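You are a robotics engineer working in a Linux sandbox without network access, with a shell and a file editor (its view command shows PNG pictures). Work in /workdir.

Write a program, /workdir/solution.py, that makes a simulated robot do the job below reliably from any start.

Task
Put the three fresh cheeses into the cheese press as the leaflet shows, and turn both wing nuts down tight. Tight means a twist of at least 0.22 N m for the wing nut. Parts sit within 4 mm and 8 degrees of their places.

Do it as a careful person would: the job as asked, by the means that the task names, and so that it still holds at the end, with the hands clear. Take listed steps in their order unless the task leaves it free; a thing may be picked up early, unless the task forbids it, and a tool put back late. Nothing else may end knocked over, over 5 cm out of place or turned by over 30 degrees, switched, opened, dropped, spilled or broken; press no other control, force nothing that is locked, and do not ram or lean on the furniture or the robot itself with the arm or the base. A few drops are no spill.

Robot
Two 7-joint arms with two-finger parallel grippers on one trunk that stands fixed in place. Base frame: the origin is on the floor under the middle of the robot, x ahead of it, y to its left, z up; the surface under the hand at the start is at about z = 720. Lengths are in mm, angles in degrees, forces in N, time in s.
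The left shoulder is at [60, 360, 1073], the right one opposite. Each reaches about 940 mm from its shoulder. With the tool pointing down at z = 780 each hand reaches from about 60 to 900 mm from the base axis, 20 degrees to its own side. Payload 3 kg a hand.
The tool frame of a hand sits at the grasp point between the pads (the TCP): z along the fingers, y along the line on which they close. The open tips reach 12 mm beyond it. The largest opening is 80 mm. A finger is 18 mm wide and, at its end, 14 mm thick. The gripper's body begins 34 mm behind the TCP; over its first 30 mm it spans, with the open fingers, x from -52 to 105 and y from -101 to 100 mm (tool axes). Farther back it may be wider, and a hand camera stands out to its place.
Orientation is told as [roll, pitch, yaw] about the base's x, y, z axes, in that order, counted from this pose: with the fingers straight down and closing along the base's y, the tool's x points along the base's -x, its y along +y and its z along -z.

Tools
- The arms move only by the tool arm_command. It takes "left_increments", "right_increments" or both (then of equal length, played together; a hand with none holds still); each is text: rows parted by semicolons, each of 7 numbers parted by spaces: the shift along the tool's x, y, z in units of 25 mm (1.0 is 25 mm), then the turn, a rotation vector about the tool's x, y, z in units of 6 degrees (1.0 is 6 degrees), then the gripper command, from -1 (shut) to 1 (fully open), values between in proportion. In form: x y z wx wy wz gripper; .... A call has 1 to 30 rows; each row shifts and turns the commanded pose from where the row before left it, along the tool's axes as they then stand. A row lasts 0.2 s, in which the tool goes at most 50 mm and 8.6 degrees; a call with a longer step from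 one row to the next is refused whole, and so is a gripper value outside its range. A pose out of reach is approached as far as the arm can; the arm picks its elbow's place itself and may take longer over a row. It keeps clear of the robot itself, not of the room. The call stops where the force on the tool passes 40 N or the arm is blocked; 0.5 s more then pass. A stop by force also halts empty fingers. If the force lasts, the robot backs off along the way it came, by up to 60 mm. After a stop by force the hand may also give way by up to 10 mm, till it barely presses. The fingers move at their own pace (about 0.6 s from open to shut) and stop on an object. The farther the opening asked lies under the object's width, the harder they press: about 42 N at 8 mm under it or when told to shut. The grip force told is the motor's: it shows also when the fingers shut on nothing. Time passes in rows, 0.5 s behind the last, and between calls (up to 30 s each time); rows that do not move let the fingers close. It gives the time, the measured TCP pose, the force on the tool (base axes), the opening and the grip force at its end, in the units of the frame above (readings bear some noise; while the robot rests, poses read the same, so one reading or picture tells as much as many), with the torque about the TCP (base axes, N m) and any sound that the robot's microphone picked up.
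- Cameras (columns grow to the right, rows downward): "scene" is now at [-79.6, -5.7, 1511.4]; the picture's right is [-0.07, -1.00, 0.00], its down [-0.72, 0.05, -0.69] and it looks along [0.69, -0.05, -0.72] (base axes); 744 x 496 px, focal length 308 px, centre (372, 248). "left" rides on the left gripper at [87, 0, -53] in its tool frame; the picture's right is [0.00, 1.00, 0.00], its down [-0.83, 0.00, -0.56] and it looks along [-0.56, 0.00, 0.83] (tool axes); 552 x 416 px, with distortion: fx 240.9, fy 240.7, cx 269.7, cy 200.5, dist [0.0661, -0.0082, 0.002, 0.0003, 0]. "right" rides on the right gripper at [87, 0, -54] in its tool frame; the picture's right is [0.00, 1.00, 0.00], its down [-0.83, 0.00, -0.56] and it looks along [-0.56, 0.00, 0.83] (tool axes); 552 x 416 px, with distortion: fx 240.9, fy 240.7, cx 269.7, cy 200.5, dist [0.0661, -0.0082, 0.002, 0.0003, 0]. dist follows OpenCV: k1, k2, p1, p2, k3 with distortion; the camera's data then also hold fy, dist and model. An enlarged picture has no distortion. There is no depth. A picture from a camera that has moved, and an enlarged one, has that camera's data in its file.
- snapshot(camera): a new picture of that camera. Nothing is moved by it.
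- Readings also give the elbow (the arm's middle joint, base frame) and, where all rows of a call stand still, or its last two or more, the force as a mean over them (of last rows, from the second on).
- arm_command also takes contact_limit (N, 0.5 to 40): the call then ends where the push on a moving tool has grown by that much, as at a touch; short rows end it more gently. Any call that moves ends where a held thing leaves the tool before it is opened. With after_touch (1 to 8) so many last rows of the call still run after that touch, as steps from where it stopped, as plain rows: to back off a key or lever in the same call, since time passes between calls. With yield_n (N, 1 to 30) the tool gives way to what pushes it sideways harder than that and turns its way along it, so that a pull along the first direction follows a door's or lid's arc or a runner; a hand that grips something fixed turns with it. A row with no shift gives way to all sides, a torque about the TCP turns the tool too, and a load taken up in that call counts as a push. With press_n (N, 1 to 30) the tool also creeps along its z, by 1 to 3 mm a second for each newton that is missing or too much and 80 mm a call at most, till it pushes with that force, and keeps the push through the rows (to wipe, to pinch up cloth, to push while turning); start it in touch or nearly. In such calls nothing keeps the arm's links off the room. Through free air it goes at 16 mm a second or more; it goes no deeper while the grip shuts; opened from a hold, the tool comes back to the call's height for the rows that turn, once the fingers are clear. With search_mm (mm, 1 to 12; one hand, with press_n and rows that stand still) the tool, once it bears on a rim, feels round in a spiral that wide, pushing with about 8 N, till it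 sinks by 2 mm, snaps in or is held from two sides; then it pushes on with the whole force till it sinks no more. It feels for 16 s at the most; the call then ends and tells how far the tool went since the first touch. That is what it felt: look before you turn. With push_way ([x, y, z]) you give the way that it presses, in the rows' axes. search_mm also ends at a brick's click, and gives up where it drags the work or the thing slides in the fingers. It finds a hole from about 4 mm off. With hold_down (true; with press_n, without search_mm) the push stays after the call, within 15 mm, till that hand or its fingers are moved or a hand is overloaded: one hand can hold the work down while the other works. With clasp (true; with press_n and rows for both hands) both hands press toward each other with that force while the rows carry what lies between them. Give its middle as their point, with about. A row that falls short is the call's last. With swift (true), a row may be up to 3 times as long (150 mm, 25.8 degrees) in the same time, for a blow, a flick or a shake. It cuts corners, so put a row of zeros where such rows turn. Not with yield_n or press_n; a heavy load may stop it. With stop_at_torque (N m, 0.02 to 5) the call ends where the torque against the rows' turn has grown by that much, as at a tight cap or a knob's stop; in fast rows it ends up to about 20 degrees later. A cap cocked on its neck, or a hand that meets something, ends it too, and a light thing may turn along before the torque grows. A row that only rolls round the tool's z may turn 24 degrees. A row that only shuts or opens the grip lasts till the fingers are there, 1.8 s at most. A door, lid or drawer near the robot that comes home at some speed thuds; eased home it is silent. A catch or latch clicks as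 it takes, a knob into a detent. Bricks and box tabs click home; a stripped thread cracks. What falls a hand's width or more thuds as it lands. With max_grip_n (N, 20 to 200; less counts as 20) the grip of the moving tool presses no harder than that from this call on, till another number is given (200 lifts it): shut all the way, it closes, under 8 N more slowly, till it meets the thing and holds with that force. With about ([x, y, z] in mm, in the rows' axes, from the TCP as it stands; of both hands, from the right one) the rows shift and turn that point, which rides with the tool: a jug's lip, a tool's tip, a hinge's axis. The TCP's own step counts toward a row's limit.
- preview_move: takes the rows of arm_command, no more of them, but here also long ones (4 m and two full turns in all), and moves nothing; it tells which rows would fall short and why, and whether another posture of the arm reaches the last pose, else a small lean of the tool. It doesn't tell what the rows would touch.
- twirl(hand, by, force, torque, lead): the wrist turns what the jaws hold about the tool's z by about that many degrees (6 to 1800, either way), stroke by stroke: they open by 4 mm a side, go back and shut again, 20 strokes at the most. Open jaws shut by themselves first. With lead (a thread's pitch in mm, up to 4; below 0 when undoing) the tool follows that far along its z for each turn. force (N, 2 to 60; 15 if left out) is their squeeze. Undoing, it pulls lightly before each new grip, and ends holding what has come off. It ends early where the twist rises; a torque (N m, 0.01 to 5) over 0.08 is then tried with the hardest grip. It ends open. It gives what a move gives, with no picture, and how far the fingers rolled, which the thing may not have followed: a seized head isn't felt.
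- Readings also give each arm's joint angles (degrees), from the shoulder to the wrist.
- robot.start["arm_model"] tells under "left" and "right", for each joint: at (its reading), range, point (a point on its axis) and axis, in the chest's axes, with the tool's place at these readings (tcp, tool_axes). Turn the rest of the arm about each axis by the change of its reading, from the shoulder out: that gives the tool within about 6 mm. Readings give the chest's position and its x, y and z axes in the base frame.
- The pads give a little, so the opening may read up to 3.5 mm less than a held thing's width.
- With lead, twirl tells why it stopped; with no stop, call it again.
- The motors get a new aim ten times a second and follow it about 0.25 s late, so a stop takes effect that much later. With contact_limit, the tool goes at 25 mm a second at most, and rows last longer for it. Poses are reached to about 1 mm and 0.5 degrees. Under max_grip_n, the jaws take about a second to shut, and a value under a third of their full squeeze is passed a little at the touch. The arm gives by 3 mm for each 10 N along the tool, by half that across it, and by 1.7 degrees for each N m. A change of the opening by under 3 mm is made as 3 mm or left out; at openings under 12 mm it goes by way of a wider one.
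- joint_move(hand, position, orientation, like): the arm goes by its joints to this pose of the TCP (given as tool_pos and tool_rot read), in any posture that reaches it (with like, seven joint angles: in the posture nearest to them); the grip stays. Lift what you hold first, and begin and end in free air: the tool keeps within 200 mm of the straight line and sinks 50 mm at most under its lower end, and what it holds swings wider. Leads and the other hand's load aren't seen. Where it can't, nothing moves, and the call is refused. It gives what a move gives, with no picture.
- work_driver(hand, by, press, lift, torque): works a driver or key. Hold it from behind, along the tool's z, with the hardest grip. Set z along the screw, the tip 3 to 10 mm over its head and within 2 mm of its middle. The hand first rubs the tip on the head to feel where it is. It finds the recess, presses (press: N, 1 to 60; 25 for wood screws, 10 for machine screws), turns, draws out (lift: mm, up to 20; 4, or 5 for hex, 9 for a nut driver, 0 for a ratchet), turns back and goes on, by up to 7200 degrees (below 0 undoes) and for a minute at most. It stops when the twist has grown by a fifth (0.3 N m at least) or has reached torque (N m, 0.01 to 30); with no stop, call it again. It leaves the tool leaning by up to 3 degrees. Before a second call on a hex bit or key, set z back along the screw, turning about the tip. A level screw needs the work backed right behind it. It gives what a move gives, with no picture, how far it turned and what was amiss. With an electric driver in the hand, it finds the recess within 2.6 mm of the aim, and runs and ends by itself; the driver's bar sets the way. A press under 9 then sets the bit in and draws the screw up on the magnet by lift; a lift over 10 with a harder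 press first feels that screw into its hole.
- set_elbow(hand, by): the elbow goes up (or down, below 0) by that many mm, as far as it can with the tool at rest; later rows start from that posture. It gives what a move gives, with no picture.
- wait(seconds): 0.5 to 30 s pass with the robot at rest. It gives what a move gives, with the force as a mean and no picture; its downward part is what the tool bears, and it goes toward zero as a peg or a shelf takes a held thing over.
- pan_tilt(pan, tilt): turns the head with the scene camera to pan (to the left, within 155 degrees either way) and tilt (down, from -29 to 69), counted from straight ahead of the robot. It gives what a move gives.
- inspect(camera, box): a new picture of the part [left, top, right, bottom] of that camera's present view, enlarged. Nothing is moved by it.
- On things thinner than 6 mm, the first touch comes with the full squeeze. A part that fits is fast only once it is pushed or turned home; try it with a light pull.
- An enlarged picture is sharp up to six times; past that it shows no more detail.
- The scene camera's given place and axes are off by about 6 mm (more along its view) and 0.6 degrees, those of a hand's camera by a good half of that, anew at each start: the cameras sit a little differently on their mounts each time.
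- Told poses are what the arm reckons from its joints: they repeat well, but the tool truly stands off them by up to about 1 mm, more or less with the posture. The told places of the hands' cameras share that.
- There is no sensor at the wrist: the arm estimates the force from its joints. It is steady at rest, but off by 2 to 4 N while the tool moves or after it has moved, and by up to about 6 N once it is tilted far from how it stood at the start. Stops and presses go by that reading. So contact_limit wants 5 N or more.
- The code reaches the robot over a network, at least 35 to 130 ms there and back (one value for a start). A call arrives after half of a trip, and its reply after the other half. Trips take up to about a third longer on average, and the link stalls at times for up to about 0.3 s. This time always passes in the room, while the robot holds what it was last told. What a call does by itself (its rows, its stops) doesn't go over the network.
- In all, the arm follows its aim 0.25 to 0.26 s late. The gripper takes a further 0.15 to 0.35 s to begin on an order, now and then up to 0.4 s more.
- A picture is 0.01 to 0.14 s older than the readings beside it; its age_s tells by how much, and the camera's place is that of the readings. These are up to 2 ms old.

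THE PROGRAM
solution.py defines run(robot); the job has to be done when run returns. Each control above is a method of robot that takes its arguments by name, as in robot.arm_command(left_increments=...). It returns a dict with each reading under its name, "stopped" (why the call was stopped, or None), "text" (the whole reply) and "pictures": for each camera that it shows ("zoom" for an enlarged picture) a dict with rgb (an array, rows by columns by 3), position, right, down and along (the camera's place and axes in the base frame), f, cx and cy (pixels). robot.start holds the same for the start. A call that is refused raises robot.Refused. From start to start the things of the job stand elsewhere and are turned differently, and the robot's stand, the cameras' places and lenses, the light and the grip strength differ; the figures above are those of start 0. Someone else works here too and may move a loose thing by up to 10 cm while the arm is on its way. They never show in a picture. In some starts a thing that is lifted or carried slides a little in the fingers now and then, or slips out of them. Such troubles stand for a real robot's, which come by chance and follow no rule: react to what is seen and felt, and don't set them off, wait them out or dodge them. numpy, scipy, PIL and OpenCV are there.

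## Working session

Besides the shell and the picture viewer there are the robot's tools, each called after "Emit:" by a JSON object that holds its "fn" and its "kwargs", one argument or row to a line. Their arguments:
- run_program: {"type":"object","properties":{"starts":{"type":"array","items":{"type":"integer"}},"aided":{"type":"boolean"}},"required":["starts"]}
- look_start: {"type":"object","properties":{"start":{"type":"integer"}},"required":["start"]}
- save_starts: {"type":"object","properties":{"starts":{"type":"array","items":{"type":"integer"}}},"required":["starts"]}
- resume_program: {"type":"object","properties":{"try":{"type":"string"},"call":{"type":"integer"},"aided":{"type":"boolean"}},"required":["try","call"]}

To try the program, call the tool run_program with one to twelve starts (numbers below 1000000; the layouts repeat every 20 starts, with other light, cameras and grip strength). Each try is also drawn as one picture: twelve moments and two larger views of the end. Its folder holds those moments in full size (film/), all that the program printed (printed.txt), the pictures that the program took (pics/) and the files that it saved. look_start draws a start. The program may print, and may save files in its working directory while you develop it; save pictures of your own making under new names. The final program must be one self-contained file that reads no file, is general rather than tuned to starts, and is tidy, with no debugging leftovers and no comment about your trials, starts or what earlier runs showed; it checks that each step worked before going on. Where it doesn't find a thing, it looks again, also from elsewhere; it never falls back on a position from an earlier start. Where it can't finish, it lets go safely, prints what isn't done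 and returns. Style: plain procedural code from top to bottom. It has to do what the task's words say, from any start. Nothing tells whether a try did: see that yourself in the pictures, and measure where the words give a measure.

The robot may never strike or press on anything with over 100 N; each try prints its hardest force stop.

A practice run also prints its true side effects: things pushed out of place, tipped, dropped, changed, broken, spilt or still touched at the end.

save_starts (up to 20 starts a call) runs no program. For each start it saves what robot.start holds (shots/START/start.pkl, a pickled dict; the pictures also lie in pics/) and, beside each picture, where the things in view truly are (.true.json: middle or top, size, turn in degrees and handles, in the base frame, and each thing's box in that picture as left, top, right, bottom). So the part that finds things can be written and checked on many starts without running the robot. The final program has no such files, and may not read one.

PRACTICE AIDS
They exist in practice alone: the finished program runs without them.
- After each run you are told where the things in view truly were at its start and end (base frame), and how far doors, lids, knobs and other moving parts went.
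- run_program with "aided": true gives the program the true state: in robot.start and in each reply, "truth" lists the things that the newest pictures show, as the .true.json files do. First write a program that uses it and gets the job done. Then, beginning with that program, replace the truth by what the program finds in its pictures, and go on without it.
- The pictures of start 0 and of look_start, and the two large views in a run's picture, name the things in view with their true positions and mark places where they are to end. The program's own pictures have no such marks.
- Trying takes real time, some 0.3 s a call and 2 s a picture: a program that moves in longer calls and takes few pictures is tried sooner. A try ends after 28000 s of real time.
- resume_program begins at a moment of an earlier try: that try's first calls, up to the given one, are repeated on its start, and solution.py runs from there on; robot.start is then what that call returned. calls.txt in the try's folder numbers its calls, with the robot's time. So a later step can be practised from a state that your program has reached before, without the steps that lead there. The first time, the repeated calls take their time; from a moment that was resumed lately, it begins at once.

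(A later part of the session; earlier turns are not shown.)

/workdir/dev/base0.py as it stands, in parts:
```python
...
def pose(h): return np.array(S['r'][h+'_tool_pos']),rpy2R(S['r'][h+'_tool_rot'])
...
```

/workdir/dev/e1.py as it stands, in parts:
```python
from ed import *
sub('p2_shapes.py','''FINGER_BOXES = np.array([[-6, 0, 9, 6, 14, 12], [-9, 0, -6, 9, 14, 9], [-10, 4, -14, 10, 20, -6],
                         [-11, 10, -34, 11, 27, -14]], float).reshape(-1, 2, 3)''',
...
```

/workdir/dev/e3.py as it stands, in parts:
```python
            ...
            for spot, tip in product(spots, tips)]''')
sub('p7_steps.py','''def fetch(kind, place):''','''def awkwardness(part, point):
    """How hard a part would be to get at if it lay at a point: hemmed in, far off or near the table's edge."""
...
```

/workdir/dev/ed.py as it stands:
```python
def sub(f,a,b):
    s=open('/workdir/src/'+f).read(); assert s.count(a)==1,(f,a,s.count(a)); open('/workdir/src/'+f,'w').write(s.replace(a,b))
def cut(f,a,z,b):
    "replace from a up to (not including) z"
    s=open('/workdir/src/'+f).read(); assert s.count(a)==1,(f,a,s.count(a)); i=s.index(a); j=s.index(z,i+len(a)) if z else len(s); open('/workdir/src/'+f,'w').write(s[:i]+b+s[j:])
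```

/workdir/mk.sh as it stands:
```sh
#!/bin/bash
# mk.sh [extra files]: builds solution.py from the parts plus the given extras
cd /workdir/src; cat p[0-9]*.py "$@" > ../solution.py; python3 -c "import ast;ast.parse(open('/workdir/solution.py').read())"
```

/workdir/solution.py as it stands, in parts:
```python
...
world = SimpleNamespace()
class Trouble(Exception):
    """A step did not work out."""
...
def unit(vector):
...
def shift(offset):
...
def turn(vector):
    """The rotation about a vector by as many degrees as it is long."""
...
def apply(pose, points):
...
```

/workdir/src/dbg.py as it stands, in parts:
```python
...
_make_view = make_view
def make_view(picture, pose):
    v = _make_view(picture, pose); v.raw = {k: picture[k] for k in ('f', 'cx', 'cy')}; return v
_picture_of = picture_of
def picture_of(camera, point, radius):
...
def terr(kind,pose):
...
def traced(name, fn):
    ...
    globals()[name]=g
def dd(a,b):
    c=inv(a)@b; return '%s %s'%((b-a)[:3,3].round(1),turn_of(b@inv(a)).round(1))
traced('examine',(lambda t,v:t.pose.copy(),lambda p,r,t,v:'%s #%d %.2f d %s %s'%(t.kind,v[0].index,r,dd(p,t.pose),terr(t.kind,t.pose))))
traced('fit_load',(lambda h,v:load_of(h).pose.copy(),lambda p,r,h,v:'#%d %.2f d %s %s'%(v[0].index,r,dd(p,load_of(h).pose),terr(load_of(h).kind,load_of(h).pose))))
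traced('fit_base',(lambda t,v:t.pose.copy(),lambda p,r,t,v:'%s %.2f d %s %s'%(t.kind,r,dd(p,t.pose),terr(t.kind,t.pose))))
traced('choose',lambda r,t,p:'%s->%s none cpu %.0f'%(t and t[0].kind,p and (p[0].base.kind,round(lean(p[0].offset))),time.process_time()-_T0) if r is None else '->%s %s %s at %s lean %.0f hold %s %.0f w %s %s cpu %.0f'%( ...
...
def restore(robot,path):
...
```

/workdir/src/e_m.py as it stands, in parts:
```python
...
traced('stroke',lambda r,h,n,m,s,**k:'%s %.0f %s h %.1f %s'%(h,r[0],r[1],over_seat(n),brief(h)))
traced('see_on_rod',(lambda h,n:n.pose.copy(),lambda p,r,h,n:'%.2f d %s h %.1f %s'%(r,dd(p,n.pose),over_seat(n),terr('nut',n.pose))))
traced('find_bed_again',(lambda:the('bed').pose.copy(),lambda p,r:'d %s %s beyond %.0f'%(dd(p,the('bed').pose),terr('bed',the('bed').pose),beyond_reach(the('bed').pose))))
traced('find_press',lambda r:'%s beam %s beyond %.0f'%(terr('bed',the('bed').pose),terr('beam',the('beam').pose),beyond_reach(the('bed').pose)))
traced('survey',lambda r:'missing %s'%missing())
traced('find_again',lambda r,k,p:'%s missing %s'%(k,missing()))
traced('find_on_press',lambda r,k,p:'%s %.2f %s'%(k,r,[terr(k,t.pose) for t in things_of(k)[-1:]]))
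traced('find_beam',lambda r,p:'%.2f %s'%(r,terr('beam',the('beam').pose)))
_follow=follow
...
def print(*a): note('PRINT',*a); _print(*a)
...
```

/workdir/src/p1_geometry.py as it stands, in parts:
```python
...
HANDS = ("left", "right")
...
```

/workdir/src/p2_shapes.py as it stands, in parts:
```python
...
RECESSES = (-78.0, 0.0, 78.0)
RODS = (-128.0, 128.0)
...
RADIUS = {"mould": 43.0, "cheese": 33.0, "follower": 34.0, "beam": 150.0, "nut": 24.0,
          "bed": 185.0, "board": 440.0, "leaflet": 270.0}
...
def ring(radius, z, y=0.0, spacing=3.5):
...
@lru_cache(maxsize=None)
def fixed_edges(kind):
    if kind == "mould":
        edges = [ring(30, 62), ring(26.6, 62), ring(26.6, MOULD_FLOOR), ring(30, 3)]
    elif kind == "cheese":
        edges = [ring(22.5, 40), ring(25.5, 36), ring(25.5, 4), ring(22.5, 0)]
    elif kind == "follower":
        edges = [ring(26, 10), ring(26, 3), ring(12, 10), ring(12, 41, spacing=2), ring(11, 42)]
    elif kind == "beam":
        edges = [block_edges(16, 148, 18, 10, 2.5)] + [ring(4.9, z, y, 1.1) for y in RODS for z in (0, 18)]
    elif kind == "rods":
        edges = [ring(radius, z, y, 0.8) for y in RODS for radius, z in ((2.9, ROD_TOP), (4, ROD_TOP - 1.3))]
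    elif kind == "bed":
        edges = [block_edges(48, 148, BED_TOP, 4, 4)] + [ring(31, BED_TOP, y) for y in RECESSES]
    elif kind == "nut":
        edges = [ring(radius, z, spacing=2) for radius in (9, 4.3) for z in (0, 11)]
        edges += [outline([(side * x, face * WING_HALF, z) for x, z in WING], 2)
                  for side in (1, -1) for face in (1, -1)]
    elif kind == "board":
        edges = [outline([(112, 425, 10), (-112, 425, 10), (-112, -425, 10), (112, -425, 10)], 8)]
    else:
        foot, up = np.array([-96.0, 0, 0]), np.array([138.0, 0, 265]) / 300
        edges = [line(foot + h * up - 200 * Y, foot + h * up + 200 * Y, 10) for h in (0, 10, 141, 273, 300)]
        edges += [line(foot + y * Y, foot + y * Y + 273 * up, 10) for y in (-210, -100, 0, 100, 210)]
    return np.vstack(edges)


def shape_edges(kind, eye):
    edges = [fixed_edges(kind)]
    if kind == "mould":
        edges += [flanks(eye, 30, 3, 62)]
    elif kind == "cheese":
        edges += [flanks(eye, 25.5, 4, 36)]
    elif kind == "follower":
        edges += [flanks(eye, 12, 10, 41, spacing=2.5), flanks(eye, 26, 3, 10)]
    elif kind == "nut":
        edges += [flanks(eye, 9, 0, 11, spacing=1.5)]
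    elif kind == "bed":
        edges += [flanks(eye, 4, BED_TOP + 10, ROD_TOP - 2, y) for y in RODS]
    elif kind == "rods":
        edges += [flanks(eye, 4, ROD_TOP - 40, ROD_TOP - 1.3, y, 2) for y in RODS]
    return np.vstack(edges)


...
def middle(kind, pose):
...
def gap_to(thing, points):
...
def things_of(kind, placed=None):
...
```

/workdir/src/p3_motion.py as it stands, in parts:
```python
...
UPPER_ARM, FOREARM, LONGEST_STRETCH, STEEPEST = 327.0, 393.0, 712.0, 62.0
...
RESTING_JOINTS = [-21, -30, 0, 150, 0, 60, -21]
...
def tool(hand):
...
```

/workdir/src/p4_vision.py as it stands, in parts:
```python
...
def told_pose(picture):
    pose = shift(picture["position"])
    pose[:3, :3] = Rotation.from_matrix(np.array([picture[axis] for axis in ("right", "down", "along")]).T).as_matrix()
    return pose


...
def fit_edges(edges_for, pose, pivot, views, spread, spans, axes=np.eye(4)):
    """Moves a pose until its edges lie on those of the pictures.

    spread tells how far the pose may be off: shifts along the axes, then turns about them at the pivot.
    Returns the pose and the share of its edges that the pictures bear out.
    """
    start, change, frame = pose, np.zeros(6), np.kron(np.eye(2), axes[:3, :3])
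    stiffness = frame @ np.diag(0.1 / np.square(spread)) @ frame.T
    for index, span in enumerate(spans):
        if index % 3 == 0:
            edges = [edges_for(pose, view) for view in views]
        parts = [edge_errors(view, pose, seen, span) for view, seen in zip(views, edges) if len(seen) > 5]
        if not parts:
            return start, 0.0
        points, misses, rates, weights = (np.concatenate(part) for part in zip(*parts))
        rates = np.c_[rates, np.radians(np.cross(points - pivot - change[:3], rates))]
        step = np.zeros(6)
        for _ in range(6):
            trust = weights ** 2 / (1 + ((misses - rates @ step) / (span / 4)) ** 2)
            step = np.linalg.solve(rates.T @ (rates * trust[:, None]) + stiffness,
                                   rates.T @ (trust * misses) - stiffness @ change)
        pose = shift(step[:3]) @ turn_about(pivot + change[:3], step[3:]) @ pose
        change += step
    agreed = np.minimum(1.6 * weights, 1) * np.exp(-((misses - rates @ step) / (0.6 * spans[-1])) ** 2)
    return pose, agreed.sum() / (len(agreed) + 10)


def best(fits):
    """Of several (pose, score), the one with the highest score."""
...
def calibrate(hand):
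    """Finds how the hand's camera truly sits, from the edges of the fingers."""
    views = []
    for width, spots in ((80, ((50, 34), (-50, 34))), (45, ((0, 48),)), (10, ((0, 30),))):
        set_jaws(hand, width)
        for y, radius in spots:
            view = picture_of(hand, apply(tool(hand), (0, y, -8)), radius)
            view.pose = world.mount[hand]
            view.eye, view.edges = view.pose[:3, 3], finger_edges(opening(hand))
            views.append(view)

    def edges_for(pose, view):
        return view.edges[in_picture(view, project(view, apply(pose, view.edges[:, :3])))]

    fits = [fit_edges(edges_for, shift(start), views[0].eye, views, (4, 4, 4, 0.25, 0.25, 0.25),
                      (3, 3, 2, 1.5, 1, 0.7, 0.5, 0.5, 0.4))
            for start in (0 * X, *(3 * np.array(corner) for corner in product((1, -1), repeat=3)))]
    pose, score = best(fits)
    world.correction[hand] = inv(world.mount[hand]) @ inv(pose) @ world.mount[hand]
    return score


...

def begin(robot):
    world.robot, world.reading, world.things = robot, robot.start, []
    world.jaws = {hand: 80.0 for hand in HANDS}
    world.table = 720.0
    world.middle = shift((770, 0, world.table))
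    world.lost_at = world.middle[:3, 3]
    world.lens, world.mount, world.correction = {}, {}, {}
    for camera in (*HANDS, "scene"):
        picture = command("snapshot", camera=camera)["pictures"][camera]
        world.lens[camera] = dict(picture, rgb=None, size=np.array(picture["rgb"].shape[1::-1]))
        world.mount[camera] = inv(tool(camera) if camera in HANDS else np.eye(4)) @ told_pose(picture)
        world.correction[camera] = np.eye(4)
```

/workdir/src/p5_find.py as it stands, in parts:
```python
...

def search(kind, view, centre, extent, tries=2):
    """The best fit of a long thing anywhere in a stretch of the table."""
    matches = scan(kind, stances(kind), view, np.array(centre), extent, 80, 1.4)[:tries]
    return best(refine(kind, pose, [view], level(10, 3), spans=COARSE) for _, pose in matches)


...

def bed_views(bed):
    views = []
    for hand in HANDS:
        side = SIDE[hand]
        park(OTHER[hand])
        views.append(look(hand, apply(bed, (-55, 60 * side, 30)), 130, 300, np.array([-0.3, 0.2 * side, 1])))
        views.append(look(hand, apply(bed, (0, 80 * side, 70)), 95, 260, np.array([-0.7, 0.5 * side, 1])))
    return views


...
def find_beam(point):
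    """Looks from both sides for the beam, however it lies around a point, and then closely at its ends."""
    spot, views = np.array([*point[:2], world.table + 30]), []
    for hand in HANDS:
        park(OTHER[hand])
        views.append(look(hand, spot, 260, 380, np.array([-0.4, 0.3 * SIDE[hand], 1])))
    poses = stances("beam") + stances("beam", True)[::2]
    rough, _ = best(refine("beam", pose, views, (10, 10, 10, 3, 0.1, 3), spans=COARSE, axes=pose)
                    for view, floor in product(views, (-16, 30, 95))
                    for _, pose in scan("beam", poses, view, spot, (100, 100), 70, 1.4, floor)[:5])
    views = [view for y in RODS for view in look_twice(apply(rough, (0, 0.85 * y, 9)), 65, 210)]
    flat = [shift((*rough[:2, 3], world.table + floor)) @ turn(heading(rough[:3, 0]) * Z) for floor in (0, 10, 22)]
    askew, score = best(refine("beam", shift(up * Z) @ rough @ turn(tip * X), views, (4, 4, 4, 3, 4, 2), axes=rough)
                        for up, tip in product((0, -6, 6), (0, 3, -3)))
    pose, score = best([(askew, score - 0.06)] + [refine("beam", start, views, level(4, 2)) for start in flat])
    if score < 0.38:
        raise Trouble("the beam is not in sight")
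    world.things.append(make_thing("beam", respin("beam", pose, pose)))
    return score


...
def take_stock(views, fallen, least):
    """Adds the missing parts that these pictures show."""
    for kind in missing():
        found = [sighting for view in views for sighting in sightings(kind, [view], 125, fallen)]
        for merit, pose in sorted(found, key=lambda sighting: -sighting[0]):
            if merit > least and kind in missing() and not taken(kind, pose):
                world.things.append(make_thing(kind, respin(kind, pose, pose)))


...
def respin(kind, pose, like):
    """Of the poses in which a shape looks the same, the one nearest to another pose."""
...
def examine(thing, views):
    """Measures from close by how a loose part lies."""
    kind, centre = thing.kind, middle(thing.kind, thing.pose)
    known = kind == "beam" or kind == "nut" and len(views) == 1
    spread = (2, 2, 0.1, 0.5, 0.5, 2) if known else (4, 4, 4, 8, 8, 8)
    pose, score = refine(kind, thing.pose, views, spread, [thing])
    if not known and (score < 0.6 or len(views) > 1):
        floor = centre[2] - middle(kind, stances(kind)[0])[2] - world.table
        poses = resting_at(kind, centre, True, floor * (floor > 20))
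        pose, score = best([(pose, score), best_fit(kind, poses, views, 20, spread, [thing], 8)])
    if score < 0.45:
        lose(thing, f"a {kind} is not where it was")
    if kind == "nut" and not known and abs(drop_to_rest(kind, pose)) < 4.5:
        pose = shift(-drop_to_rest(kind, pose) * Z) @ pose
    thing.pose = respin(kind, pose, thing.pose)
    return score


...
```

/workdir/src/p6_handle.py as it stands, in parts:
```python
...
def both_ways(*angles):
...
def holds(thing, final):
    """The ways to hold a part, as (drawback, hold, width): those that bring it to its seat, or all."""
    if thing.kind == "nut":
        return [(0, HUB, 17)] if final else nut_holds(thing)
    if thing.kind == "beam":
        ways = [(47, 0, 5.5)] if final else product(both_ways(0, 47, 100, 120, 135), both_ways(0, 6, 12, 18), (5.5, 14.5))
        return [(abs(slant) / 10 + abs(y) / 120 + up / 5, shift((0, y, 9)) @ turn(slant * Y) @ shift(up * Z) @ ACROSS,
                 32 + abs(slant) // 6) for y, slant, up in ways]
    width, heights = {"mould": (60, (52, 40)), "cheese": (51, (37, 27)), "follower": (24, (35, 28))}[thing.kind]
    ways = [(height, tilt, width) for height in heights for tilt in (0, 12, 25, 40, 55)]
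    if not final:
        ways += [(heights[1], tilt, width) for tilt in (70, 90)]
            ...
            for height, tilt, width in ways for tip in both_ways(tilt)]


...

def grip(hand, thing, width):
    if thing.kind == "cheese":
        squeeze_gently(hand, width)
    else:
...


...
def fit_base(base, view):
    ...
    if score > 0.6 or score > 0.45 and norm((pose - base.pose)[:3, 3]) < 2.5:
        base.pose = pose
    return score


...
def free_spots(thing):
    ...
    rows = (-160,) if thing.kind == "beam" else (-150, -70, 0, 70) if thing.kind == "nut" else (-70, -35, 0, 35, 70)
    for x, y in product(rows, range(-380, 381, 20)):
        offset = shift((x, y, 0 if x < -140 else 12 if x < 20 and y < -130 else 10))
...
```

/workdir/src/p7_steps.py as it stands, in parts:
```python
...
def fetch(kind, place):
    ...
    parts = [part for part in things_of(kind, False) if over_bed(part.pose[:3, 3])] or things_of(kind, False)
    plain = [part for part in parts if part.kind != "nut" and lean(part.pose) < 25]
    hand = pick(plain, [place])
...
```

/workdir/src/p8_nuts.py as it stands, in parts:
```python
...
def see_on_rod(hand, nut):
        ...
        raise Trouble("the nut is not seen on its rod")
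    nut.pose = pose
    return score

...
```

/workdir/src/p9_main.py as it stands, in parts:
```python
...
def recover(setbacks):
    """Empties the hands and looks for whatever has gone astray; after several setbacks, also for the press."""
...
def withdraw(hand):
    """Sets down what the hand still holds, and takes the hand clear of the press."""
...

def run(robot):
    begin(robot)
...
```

```bash
cd /workdir/dev; python3 - <<'E'
from ed import *
cut('p9_main.py','def run(robot):',None,'''def plan():
    """The steps of the job, as (name, action)."""
    steps = [("find the press", get_ready), ("find the parts", find_parts),
             ("clear the beam away", clear_beam_away), ("draw the bed near", draw_bed_near)]
    steps += [(f"put the {where} {kind} in", partial(put_in, kind, y)) for kind in ("mould", "cheese", "follower")
              for where, y in (("right", RECESSES[0]), ("left", RECESSES[2]), ("middle", RECESSES[1]))]
    steps += [("put the beam on", partial(put_in, "beam"))]
    steps += [(f"start the {where} nut", partial(start_nut, y)) for where, y in zip(("right", "left"), RODS)]
    return steps + [("tighten the nuts", tighten)]


def run(robot):
    begin(robot)
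    steps, setbacks = plan(), 0
    while steps and setbacks < 10:
        try:
            if setbacks:
                recover(setbacks)
            steps[0][1]()
            steps, setbacks = steps[1:], 0
        except Trouble as trouble:
            print(f"{steps[0][0]}: {trouble}")
            setbacks += 1
    for hand in HANDS:
        withdraw(hand)
    if steps:
        print("Not done: " + ", ".join(name for name, _ in steps))
    else:
        print("The press is filled and both nuts are tight.")
''')
E
cd /workdir; cat > res.sh <<'E'
#!/bin/bash
# res.sh RUN STATE "first step" [count]: builds a resume build
cat > /workdir/src/e_r.py <<X
begin=lambda robot: restore(robot,'/workdir/runs/$1/$2.pkl')
_plan=plan
def plan():
    s=_plan(); i=[k for k,(n,_) in enumerate(s) if '$3' in n][0]; return s[i:i+${4:-99}]
X
/workdir/mk.sh dbg.py e_m.py e_r.py
E
chmod +x res.sh; ./res.sh 044_start79 start_nut_-128.0_443 "right nut" 1
```

```text
(no output)
```

Emit:
{"fn": "resume_program", "kwargs": {
  "try": "044_start79",
  "call": 443,
  "aided": true
}}

```text
start 79: the program ran to its end; ended at 1037 s after 184 calls; force stops 0; side effects: none; picture: runs/049_start79/film.png
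truly, at the start (base frame, mm): press bed middle [770.0, 10.0, 802.0], turned -90.0 degrees; cheese mould middle [684.0, 296.0, 761.0], turned 108.0 degrees; fresh cheese middle [588.0, -264.0, 745.0], turned 15.0 degrees; wooden follower middle [771.0, 310.0, 751.0], turned -121.0 degrees; cheese mould middle [858.0, 221.0, 756.0], turned 8.0 degrees; fresh cheese middle [808.0, -225.0, 750.0], turned 25.0 degrees; wooden follower middle [585.0, 231.0, 746.0], turned -8.0 degrees; cheese mould middle [695.0, 458.0, 756.0], turned -169.0 degrees; fresh cheese middle [706.0, -344.0, 752.0], turned -6.0 degrees; wooden follower middle [822.0, 444.0, 749.0], turned -131.0 degrees; press beam middle [648.0, 10.0, 751.0], turned -90.0 degrees; wing nut middle [721.0, -204.0, 739.0], turned -72.0 degrees; wing nut middle [655.0, -206.0, 741.0], turned -114.0 degrees; draining board middle [720.0, 10.0, 731.0], turned -90.0 degrees
truly, at the end (base frame, mm): press bed middle [771.0, 9.0, 802.0], turned -90.0 degrees; cheese mould middle [771.0, -68.0, 787.0], turned 121.0 degrees; wooden follower middle [770.0, 87.0, 821.0], turned -153.0 degrees; cheese mould middle [772.0, 10.0, 787.0], turned -38.0 degrees; wooden follower middle [771.0, -68.0, 821.0], turned -41.0 degrees; cheese mould middle [770.0, 87.0, 787.0], turned 98.0 degrees; wooden follower middle [772.0, 10.0, 821.0], turned 171.0 degrees; press beam middle [772.0, 9.0, 851.0], turned -90.0 degrees; wing nut middle [771.0, -119.0, 873.0], turned 122.0 degrees; wing nut middle [654.0, -209.0, 741.0], turned -114.0 degrees; wrapped cheese middle [595.0, -670.0, 740.0], turned -94.0 degrees; pasta box middle [690.0, -690.0, 750.0], turned -87.0 degrees
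start the right nut: no grip gets at the nut, so it was pushed into the open
start the right nut: no grip gets at the nut, so it was pushed into the open
start the right nut: no grip gets at the nut, so it was pushed into the open
The press is filled and both nuts are tight.
```

```bash
cd /workdir; cut -c1-190 runs/049_start79/notes.txt | grep -v -E "stroke|real" | head -90
```

```text
 620.1 SAVE start_nut_-128.0_443 call 443
 620.1 choose []->('bed', 0) none cpu 0
 632.8 examine nut #0 0.73 d [0.4 0.6 4. ] [ 1.9  0.1 -0.3] ERR [0.8 0.9 0.1] tilt 89.4/90
 632.8 choose nut->('bed', 0) none cpu 2
 632.8 choose nut->('board', 0) none cpu 3
 632.8 choose nut->('board', 90) none cpu 5
 632.8 choose nut->('board', 180) none cpu 7
 668.4 PRINT start the right nut: no grip gets at the nut, so it was pushed into the open
 668.4 SAVE recover_1_456 call 456
 676.5   joint_move right [-50. -26.  29. 150.  16.  54. -33.] -> [-28. -23.   7. 151.   3.  52. -24.] [430.3, -499.8, 1020.2] 1.5s
 682.7 find_again nut missing []
 682.7 SAVE start_nut_-128.0_464 call 464
 682.7 choose []->('bed', 0) none cpu 23
 694.9 examine nut #3 0.78 d [-0.1  2.1  5.9] [-16.2  10.9  -3. ] ERR [ 0.7  1.1 -0. ] tilt 90.2/90
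 694.9 choose nut->('bed', 0) none cpu 24
 694.9 choose nut->('board', 0) none cpu 25
 694.9 choose nut->('board', 90) none cpu 27
 694.9 choose nut->('board', 180) none cpu 29
 734.9 PRINT start the right nut: no grip gets at the nut, so it was pushed into the open
 734.9 SAVE recover_2_477 call 477
 745.0   joint_move right [-79. -40.  56. 148.  36.  63. -49.] -> [-27. -23.   6. 151.   3.  52. -23.] [429.9, -499.9, 1019.5] 2.2s
 751.5 find_again nut missing []
 751.5 SAVE start_nut_-128.0_485 call 485
 751.5 choose []->('bed', 0) none cpu 47
 764.5 examine nut #6 0.80 d [ 0.1  0.5 12.2] [-21.5  15.4   2. ] ERR [ 1.2  1.5 -0. ] tilt 90.3/90
 764.5 choose nut->('bed', 0) none cpu 49
 764.5 choose nut->('board', 0) none cpu 50
 764.5 choose nut->('board', 90) none cpu 52
 764.5 choose nut->('board', 180) none cpu 53
 802.4 PRINT start the right nut: no grip gets at the nut, so it was pushed into the open
 802.4 SAVE recover_3_497 call 497
 811.1   joint_move right [-74. -36.  51. 149.  32.  60. -46.] -> [-27. -23.   7. 151.   3.  52. -23.] [430.2, -499.9, 1019.8] 2.1s
 828.1 find_bed_again d [-0.3  2.2 -0. ] [ 0.  -0.   0.1] ERR [  0.9   1.  -56. ] tilt 0.0/0 beyond -33
 834.5 find_again nut missing []
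 834.5 SAVE start_nut_-128.0_518 call 518
 834.5 choose []->('bed', 0) none cpu 74
 850.4 examine nut #13 0.73 d [-0.4  1.4  8.2] [ 0.1  3.9 -0.6] ERR [0.9 1.5 0. ] tilt 89.7/90
 850.4 choose nut->('bed', 0) none cpu 75
 850.4 choose ->('board', 0) right nut at [ 777. -181.  739.] lean 90 hold [-2.  5. 15.] 78 w 40 sw 7,9 roll 87 cpu 77
 862.6 examine nut #15 0.75 d [ 0.8 -2.1 -0. ] [-0.3  0.2 -0.3] ERR [ 1.8 -0.6 -0. ] tilt 89.7/90
 864.0 examine nut #16 0.74 d [ 0.2 -0.3 -0.1] [-0.3  0.   0.3] ERR [ 2.  -0.9 -0.1] tilt 89.5/90
 872.8   STOP arm_command stopped in row 9 (right hand): the force on the tool changed by as much as was asked; the commanded pose now l
 875.7 grip 39.1 31.1
 877.3 fit_load #17 0.80 d [-1.2  1.  -0.4] [ 0.8 -0.2 -0.9] ERR [ 0.5 -0.3 -0.5] tilt 89.8/90
 886.8 fit_load #18 0.80 d [ 0.6 -0.4 -0.5] [-1.2 -0.3 -0.2] ERR [0.7 0.2 0.1] tilt 32.8/33
 886.8 line_up sw 5,-45 roll 97
 904.4   joint_move right [ 36. -38. -54. 148. -35.  62.   6.] -> [-27. -23.   6. 150.   3.  52. -23.] [430.1, -500.3, 1020.2] 2.5s
 912.4 examine nut #19 0.62 d [-2.9 -0.5 -5. ] [ 21.6 -28.6  68.1] ERR [0.4 0.  0.2] tilt 1.3/0
 917.7   POSTURE left [-137.   46.  120.  148.  -42.   67.   13.] [428.1, 499.1, 1020.4]
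 918.4   POSTURE left [-137.   46.  120.  148.  -43.   67.   13.] [428.1, 498.9, 1020.4]
 923.0   joint_move left [-137.   46.  120.  148.  -43.   67.   13.] -> [-28. -23.   7. 150.   3.  52. -23.] [430.1, 499.7, 1020.0] 4.6s
 923.0 choose ->('bed', 0) right nut at [568.  89. 720.] lean 1 hold [ 0.  0. 15.] 0 w 17 sw 1,1 roll -38 cpu 80
 931.5 examine nut #21 0.81 d [-1.   0.5 -0. ] [-0.3 -0.3 -0.6] ERR [-0.7  0.6  0.2] tilt 0.8/0
 933.1 examine nut #22 0.77 d [-0.2 -0.4 -0. ] [-0.3 -0.1 -0. ] ERR [-0.9  0.3  0.2] tilt 0.6/0
 942.0 grip 16.0 31.4
 943.6 fit_load #23 0.77 d [ 0.3  0.3 -0.3] [ 0.2 -0.  -0. ] ERR [-0.8  1.1  0.1] tilt 0.6/0
 955.3 fit_rods 1.00 d [-0.4 -0.3  0. ] [-0.  0. -0.]
 956.5 fit_load #25 0.77 d [ 0.3 -0.4 -0.8] [ 0.2 -0.1  0.1] ERR [ 0.3  1.1 -0.3] tilt 0.3/0
 956.5 fit_rods 1.00 d [-0.1  0.1  0. ] [-0. -0. -0.]
 959.8 line_up sw -0,0 roll 143
 963.1   STOP arm_command stopped in row 13 (right hand): the force on the tool changed by as much as was asked; the commanded pose now 
 969.8   STOP arm_command stopped in row 8 (right hand): the force on the tool changed by as much as was asked; the commanded pose now l
 969.8 catch_thread True h 4.5
 969.8 fit_load #26 0.72 d [ 0.3 -0.3  0.4] [0.1 0.1 0.1] ERR [ 0.8  0.8 -1.2] tilt 0.2/0
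1036.9   joint_move right [  8. -26. -28. 150. -15.  54.  -9.] -> [-28. -23.   7. 150.   3.  52. -23.] [429.9, -500.1, 1019.4] 1.8s
1036.9 PRINT The press is filled and both nuts are tight.
1036.9 cpu 83 calls 627 pics 27
```

```bash
cd /workdir; ./res.sh 044_start72 put_in_beam_404 "beam on" 1
```

```text
(no output)
```

Emit:
{"fn": "resume_program", "kwargs": {
  "try": "044_start72",
  "call": 404,
  "aided": true
}}

```text
start 72: the program ran to its end; ended at 678 s after 63 calls; force stops 0; side effects: none; picture: runs/050_start72/film.png
truly, at the start (base frame, mm): press bed middle [771.0, -71.0, 802.0], turned 92.0 degrees; cheese mould middle [686.0, 261.0, 761.0], turned 134.0 degrees; fresh cheese middle [633.0, -256.0, 752.0], turned -171.0 degrees; wooden follower middle [648.0, 149.0, 751.0], turned 90.0 degrees; cheese mould middle [856.0, 249.0, 756.0], turned 3.0 degrees; fresh cheese middle [625.0, -330.0, 752.0], turned 79.0 degrees; wooden follower middle [585.0, 354.0, 746.0], turned 119.0 degrees; cheese mould middle [695.0, 361.0, 761.0], turned -145.0 degrees; fresh cheese middle [782.0, -476.0, 747.0], turned 152.0 degrees; wooden follower middle [825.0, 351.0, 751.0], turned 94.0 degrees; press beam middle [648.0, -40.0, 751.0], turned -90.0 degrees; wing nut middle [611.0, -483.0, 729.0], turned -159.0 degrees; wing nut middle [714.0, -344.0, 739.0], turned -144.0 degrees; draining board middle [720.0, -40.0, 731.0], turned -90.0 degrees
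truly, at the end (base frame, mm): press bed middle [771.0, -71.0, 802.0], turned 92.0 degrees; cheese mould middle [768.0, 6.0, 787.0], turned 60.0 degrees; wooden follower middle [775.0, -148.0, 821.0], turned -44.0 degrees; cheese mould middle [772.0, -72.0, 787.0], turned -36.0 degrees; wooden follower middle [768.0, 5.0, 821.0], turned 31.0 degrees; cheese mould middle [775.0, -149.0, 787.0], turned -157.0 degrees; wooden follower middle [772.0, -72.0, 821.0], turned 54.0 degrees; press beam middle [771.0, -71.0, 851.0], turned -87.0 degrees; wing nut middle [611.0, -483.0, 729.0], turned -159.0 degrees; wing nut middle [714.0, -344.0, 739.0], turned -144.0 degrees; wrapped cheese middle [595.0, -720.0, 740.0], turned -94.0 degrees; pasta box middle [690.0, -740.0, 750.0], turned -87.0 degrees
The press is filled and both nuts are tight.
```

```bash
cd /workdir; cut -c1-190 runs/050_start72/notes.txt | grep -v -E "stroke|real" | head -60
```

```text
 599.7 SAVE put_in_beam_404 call 404
 599.7 choose beam->('bed', 0) none cpu 0
 599.7 choose beam->('bed', 0) none cpu 0
 599.7 choose ->('board', 0) left beam at [579. -79. 720.] lean 0 hold [ 0.  0. 24.] 0 w 32 sw 0,0 roll -8 cpu 1
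 604.3 examine beam #0 0.71 d [-0.6 -0.   0. ] [ 0.1 -0.1 -0.2] ERR [-0.8 -0.9  0. ] tilt 0.2/0
 605.8 examine beam #1 0.76 d [0.2 0.  0. ] [-0.1 -0.1  0. ] ERR [-0.6 -0.9  0. ] tilt 0.2/0
 615.3 grip 31.3 33.0
 616.9 fit_load #2 0.71 d [-0.9  0.1  0.4] [-0.5 -0.2  0.2] ERR [-1.  -1.   0.7] tilt 0.7/1
 618.7 fit_load #4 0.64 d [-0.  -0.1  0. ] [-0.5 -0.   0.1] ERR [-1.  -0.3  0.1] tilt 0.5/1
 618.7 line_up sw 1,0 roll -3
 632.7   joint_move left [-56. -28.  35. 150.  19.  55. -36.] -> [-28. -23.   7. 151.   3.  52. -23.] [430.3, 499.9, 1019.6] 1.7s
 632.7 choose ->('bed', 0) right beam at [559. -81. 720.] lean 0 hold [ -0. -47.  14.] 0 w 32 sw -0,-0 roll 20 cpu 1
 639.0 examine beam #6 0.75 d [ 0.8 -0.7 -0. ] [-0.4 -0.  -0.3] ERR [-0.1 -0.9 -0. ] tilt 0.4/0
 640.5 examine beam #7 0.52 d [-0.3 -0.6 -0. ] [-1.6  0.1 -0.1] ERR [-0.4 -1.2 -0.1] tilt 1.9/0
 650.0 grip 31.7 35.0
 651.6 fit_load #8 0.79 d [-0.3  0.6 -0.6] [1.5 0.  0.1] ERR [-0.3 -0.4 -0.9] tilt 0.4/0
 656.6 fit_rods 1.00 d [ 0.3  0.4 -0. ] [-0. -0. -0.]
 660.2 fit_load #12 0.84 d [0.2 0.1 0.4] [0.1 0.1 0.1] ERR [-0.5  0.  -0.8] tilt 0.2/0
 660.2 fit_rods 1.00 d [ 0.5  0.2 -0. ] [-0.  0.  0.]
 663.8 line_up sw -2,-0 roll 28
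 668.0 fit_load #14 0.82 d [ 0.  -0.1 -0.6] [ 0.1  0.  -0.1] ERR [-0.6 -0.9 -0.7] tilt 0.2/0
 672.6 sits_right True ERR [ 0.1 -0.7 -0. ] tilt 0.0/0
 677.7 PRINT The press is filled and both nuts are tight.
 677.7 cpu 3 calls 467 pics 17
```

```bash
cd /workdir; ./mk.sh; awk 'length>118{print FILENAME":"FNR": "length": "$0}' src/p*.py; python3 -m pyflakes solution.py 2>&1 | head; python3 - <<'E'
import ast,re
s=open('/workdir/solution.py').read(); t=ast.parse(s)
names=[n.name for n in t.body if isinstance(n,ast.FunctionDef)]
for n in t.body:
    if isinstance(n,ast.Assign):
        names+=[x.id for tg in n.targets for x in ast.walk(tg) if isinstance(x,ast.Name)]
for n in names:
    c=len(re.findall(r'\b'+n+r'\b',s))
    if c<2: print('unused',n)
# unused locals/args
for f in ast.walk(t):
    if isinstance(f,ast.FunctionDef):
        st={x.id for x in ast.walk(f) if isinstance(x,ast.Name) and isinstance(x.ctx,ast.Store)}|{a.arg for a in f.args.args}
        ld={x.id for x in ast.walk(f) if isinstance(x,ast.Name) and isinstance(x.ctx,ast.Load)}
        u=st-ld-{'_'}
        if u: print(f.name,'unused',u)
# returns never used
used=set()
for x in ast.walk(t):
    for c in ast.iter_child_nodes(x):
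        if isinstance(c,ast.Call) and isinstance(c.func,ast.Name) and not isinstance(x,ast.Expr): used.add(c.func.id)
for f in t.body:
    if isinstance(f,ast.FunctionDef) and f.name not in used and any(isinstance(r,ast.Return) and r.value is not None for r in ast.walk(f)): print('return unused',f.name)
print([f.name for f in t.body if isinstance(f,ast.FunctionDef) and not ast.get_docstring(f) and f.end_lineno-f.lineno>6])
E
```

```text
src/p3_motion.py:68: 119:     bend = np.degrees(np.arccos(min(1, (reach @ reach + FOREARM ** 2 - UPPER_ARM ** 2) / (2 * FOREARM * norm(reach)))))
src/p3_motion.py:262: 119:             command("joint_move", hand=hand, position=goal[:3, 3].tolist(), orientation=[0, 0, 0], like=RESTING_JOINTS)
src/p4_vision.py:8: 119:     pose[:3, :3] = Rotation.from_matrix(np.array([picture[axis] for axis in ("right", "down", "along")]).T).as_matrix()
src/p5_find.py:11: 120:         rests = ((180, 0), (65, 0), (90, 45), (90, -45)) if fallen else ((90, 0), (90, 20), (90, -20), (125, 0), (0, 0))
src/p5_find.py:81: 126:     return (any(norm(middle(rival.kind, rival.pose) - centre) < 0.6 * (RADIUS[kind] + RADIUS[rival.kind]) for rival in rivals)
src/p5_find.py:212: 119:     spots = [(-90, 440), (90, 440), (90, 230), (-90, 230), (-120, 0), (-90, -230), (90, -230), (90, -440), (-90, -440)]
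src/p6_handle.py:64: 122:         ways = [(47, 0, 5.5)] if final else product(both_ways(0, 47, 100, 120, 135), both_ways(0, 6, 12, 18), (5.5, 14.5))
src/p6_handle.py:206: 120:     """Brings the open fingers around a part; for a wing tip that lies on the ground, they feel their way down to it."""
src/p6_handle.py:348: 119:         points = apply(pose, (fixed_edges("beam") if thing.kind == "beam" else ring(30, 0))[:, :3] * (1, 1, 0) + 6 * Z)
python3.13: No module named pyflakes
unused run
return unused low_route
return unused calibrate
return unused find_beam
return unused find_on_press
return unused examine
return unused fit_base
return unused see_on_rod
['fixed_edges', 'shape_edges', 'shape_gap', 'make_view', 'begin', 'bed_views', 'grip', 'run']
```

```bash
cd /workdir/dev; cp -r ../src ../bak/src_270630; python3 - <<'E'
from ed import *
sub('p3_motion.py','''    bend = np.degrees(np.arccos(min(1, (reach @ reach + FOREARM ** 2 - UPPER_ARM ** 2) / (2 * FOREARM * norm(reach)))))
    along = apply(turn((bend + 12) * left), unit(reach))''','''    cosine = (reach @ reach + FOREARM ** 2 - UPPER_ARM ** 2) / (2 * FOREARM * norm(reach))
    along = apply(turn((np.degrees(np.arccos(min(1, cosine))) + 12) * left), unit(reach))''')
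sub('p3_motion.py','''orientation=[0, 0, 0], like=RESTING_JOINTS)
''','''orientation=[0, 0, 0],
                    like=RESTING_JOINTS)


''')
sub('p4_vision.py','''    pose = shift(picture["position"])
    pose[:3, :3] = Rotation.from_matrix(np.array([picture[axis] for axis in ("right", "down", "along")]).T).as_matrix()''','''    pose, axes = shift(picture["position"]), [picture[axis] for axis in ("right", "down", "along")]
    pose[:3, :3] = Rotation.from_matrix(np.transpose(axes)).as_matrix()''')
sub('p4_vision.py','''    pose, score = best(fits)
    world.correction[hand] = inv(world.mount[hand]) @ inv(pose) @ world.mount[hand]
    return score''','''    pose, _ = best(fits)
    world.correction[hand] = inv(world.mount[hand]) @ inv(pose) @ world.mount[hand]''')
sub('p4_vision.py','''def make_view(picture, pose):
''','''def make_view(picture, pose):
    """A picture with its camera's pose, made ready for finding edges."""
''')
sub('p4_vision.py','''def begin(robot):
''','''def begin(robot):
    """Sets up what is known before anything is seen: the cameras, and roughly where the table is."""
''')
sub('p2_shapes.py','''def fixed_edges(kind):
''','''def fixed_edges(kind):
    """The edges of a shape that are the same from every side."""
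''')
sub('p2_shapes.py','''def shape_edges(kind, eye):
''','''def shape_edges(kind, eye):
    """The fixed edges of a shape, and the outlines of its round parts."""
''')
sub('p5_find.py','''        rests = ((180, 0), (65, 0), (90, 45), (90, -45)) if fallen else ((90, 0), (90, 20), (90, -20), (125, 0), (0, 0))
        turns = [turn(yaw * Z) @ turn(tip * X) @ turn(roll * Z) for yaw in range(0, 360, 15) for tip, roll in rests]''','''        usual, rare = ((90, 0), (90, 20), (90, -20), (125, 0), (0, 0)), ((180, 0), (65, 0), (90, 45), (90, -45))
        turns = [turn(yaw * Z) @ turn(tip * X) @ turn(roll * Z)
                 for yaw in range(0, 360, 15) for tip, roll in (rare if fallen else usual)]''')
cut('p5_find.py','''    return (any(norm(middle(rival.kind''','\n\n\ndef search','''    for rival in rivals:
        if norm(middle(rival.kind, rival.pose) - centre) < 0.6 * (RADIUS[kind] + RADIUS[rival.kind]):
            return True
    return any(gap_to(leaflet, centre) < 8 for leaflet in things_of("leaflet"))''')
sub('p5_find.py','''    spots = [(-90, 440), (90, 440), (90, 230), (-90, 230), (-120, 0), (-90, -230), (90, -230), (90, -440), (-90, -440)]''','''    spots = [(-90, 440), (90, 440), (90, 230), (-90, 230), (-120, 0),
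             (-90, -230), (90, -230), (90, -440), (-90, -440)]''')
sub('p5_find.py','''def bed_views(bed):
''','''def bed_views(bed):
    """Two pictures of each half of the bed, by the hand on that side."""
''')
sub('p5_find.py','''respin("beam", pose, pose)))
    return score''','''respin("beam", pose, pose)))''')
sub('p5_find.py','''respin(kind, pose, pose)))
    return merit''','''respin(kind, pose, pose)))''')
sub('p5_find.py','''    thing.pose = respin(kind, pose, thing.pose)
    return score''','''    thing.pose = respin(kind, pose, thing.pose)''')
sub('p6_handle.py','''        base.pose = pose
    return score''','''        base.pose = pose''')
sub('p8_nuts.py','''    nut.pose = pose
    return score''','''    nut.pose = pose''')
sub('p6_handle.py','''        ways = [(47, 0, 5.5)] if final else product(both_ways(0, 47, 100, 120, 135), both_ways(0, 6, 12, 18), (5.5, 14.5))
''','''        ways = product(both_ways(0, 47, 100, 120, 135), both_ways(0, 6, 12, 18), (5.5, 14.5))
''')
sub('p6_handle.py','''for y, slant, up in ways]''','''for y, slant, up in ([(47, 0, 5.5)] if final else ways)]''')
sub('p6_handle.py','''    """Brings the open fingers around a part; for a wing tip that lies on the ground, they feel their way down to it."""''','''    """Brings the open fingers around a part; for a wing tip on the ground, they feel their way down."""''')
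sub('p6_handle.py','''    for x, y in product(rows, range(-380, 381, 20)):''','''    foot = (fixed_edges("beam") if thing.kind == "beam" else ring(30, 0))[:, :3] * (1, 1, 0)
    for x, y in product(rows, range(-380, 381, 20)):''')
sub('p6_handle.py','''apply(pose, (fixed_edges("beam") if thing.kind == "beam" else ring(30, 0))[:, :3] * (1, 1, 0) + 6 * Z)''','apply(pose, foot + 6 * Z)')
sub('p6_handle.py','''def grip(hand, thing, width):
''','''def grip(hand, thing, width):
    """Shuts the fingers on a part, and notes how it then sits between them."""
''')
sub('p7_steps.py','''    plain = [part for''','''    if not parts:
        raise Trouble(f"no loose {kind} is left")
    plain = [part for''')
# dbg: scores come from the last fit
s=open('/workdir/src/dbg.py').read()
s=s.replace("def dd(a,b):","""LAST=[0.]
def _keep(name):
    f=globals()[name]
    def g(*a,**k):
        r=f(*a,**k); LAST[0]=r[1]; return r
    globals()[name]=g
_keep('best'); _keep('refine')
def dd(a,b):""")
s=s.replace("(t.kind,v[0].index,r,dd","(t.kind,v[0].index,LAST[0],dd").replace("%(t.kind,r,dd(p,t.pose)","%(t.kind,LAST[0],dd(p,t.pose)")
open('/workdir/src/dbg.py','w').write(s)
s=open('/workdir/src/e_m.py').read()
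s=s.replace("%(r,dd(p,n.pose)","%(LAST[0],dd(p,n.pose)").replace("'%s %.2f %s'%(k,r,[terr","'%s %s'%(k,[terr").replace("'%.2f %s'%(r,terr('beam'","'%.2f %s'%(LAST[0],terr('beam'")
s=s.replace("traced('survey'","traced('reach_for',lambda r,h,t,p:'%s F %s'%((tool(h)-p)[:3,3].round(1),world.reading[h+'_wrist_force']))\ntraced('survey'")
open('/workdir/src/e_m.py','w').write(s)
E
cd /workdir; cat > mk.sh <<'E'
#!/bin/bash
# mk.sh [extra files]: builds solution.py from the parts plus the given extras
cd /workdir/src; python3 - p[0-9]*.py "$@" <<'X'
import sys,ast
s='\n\n\n'.join(open(f).read().strip('\n') for f in sys.argv[1:])+'\n'
ast.parse(s); open('/workdir/solution.py','w').write(s)
X
E
./mk.sh; awk 'length>118' solution.py; wc solution.py; ./mk.sh dbg.py e_m.py
```

```text
 1939 11760 87895 solution.py
```

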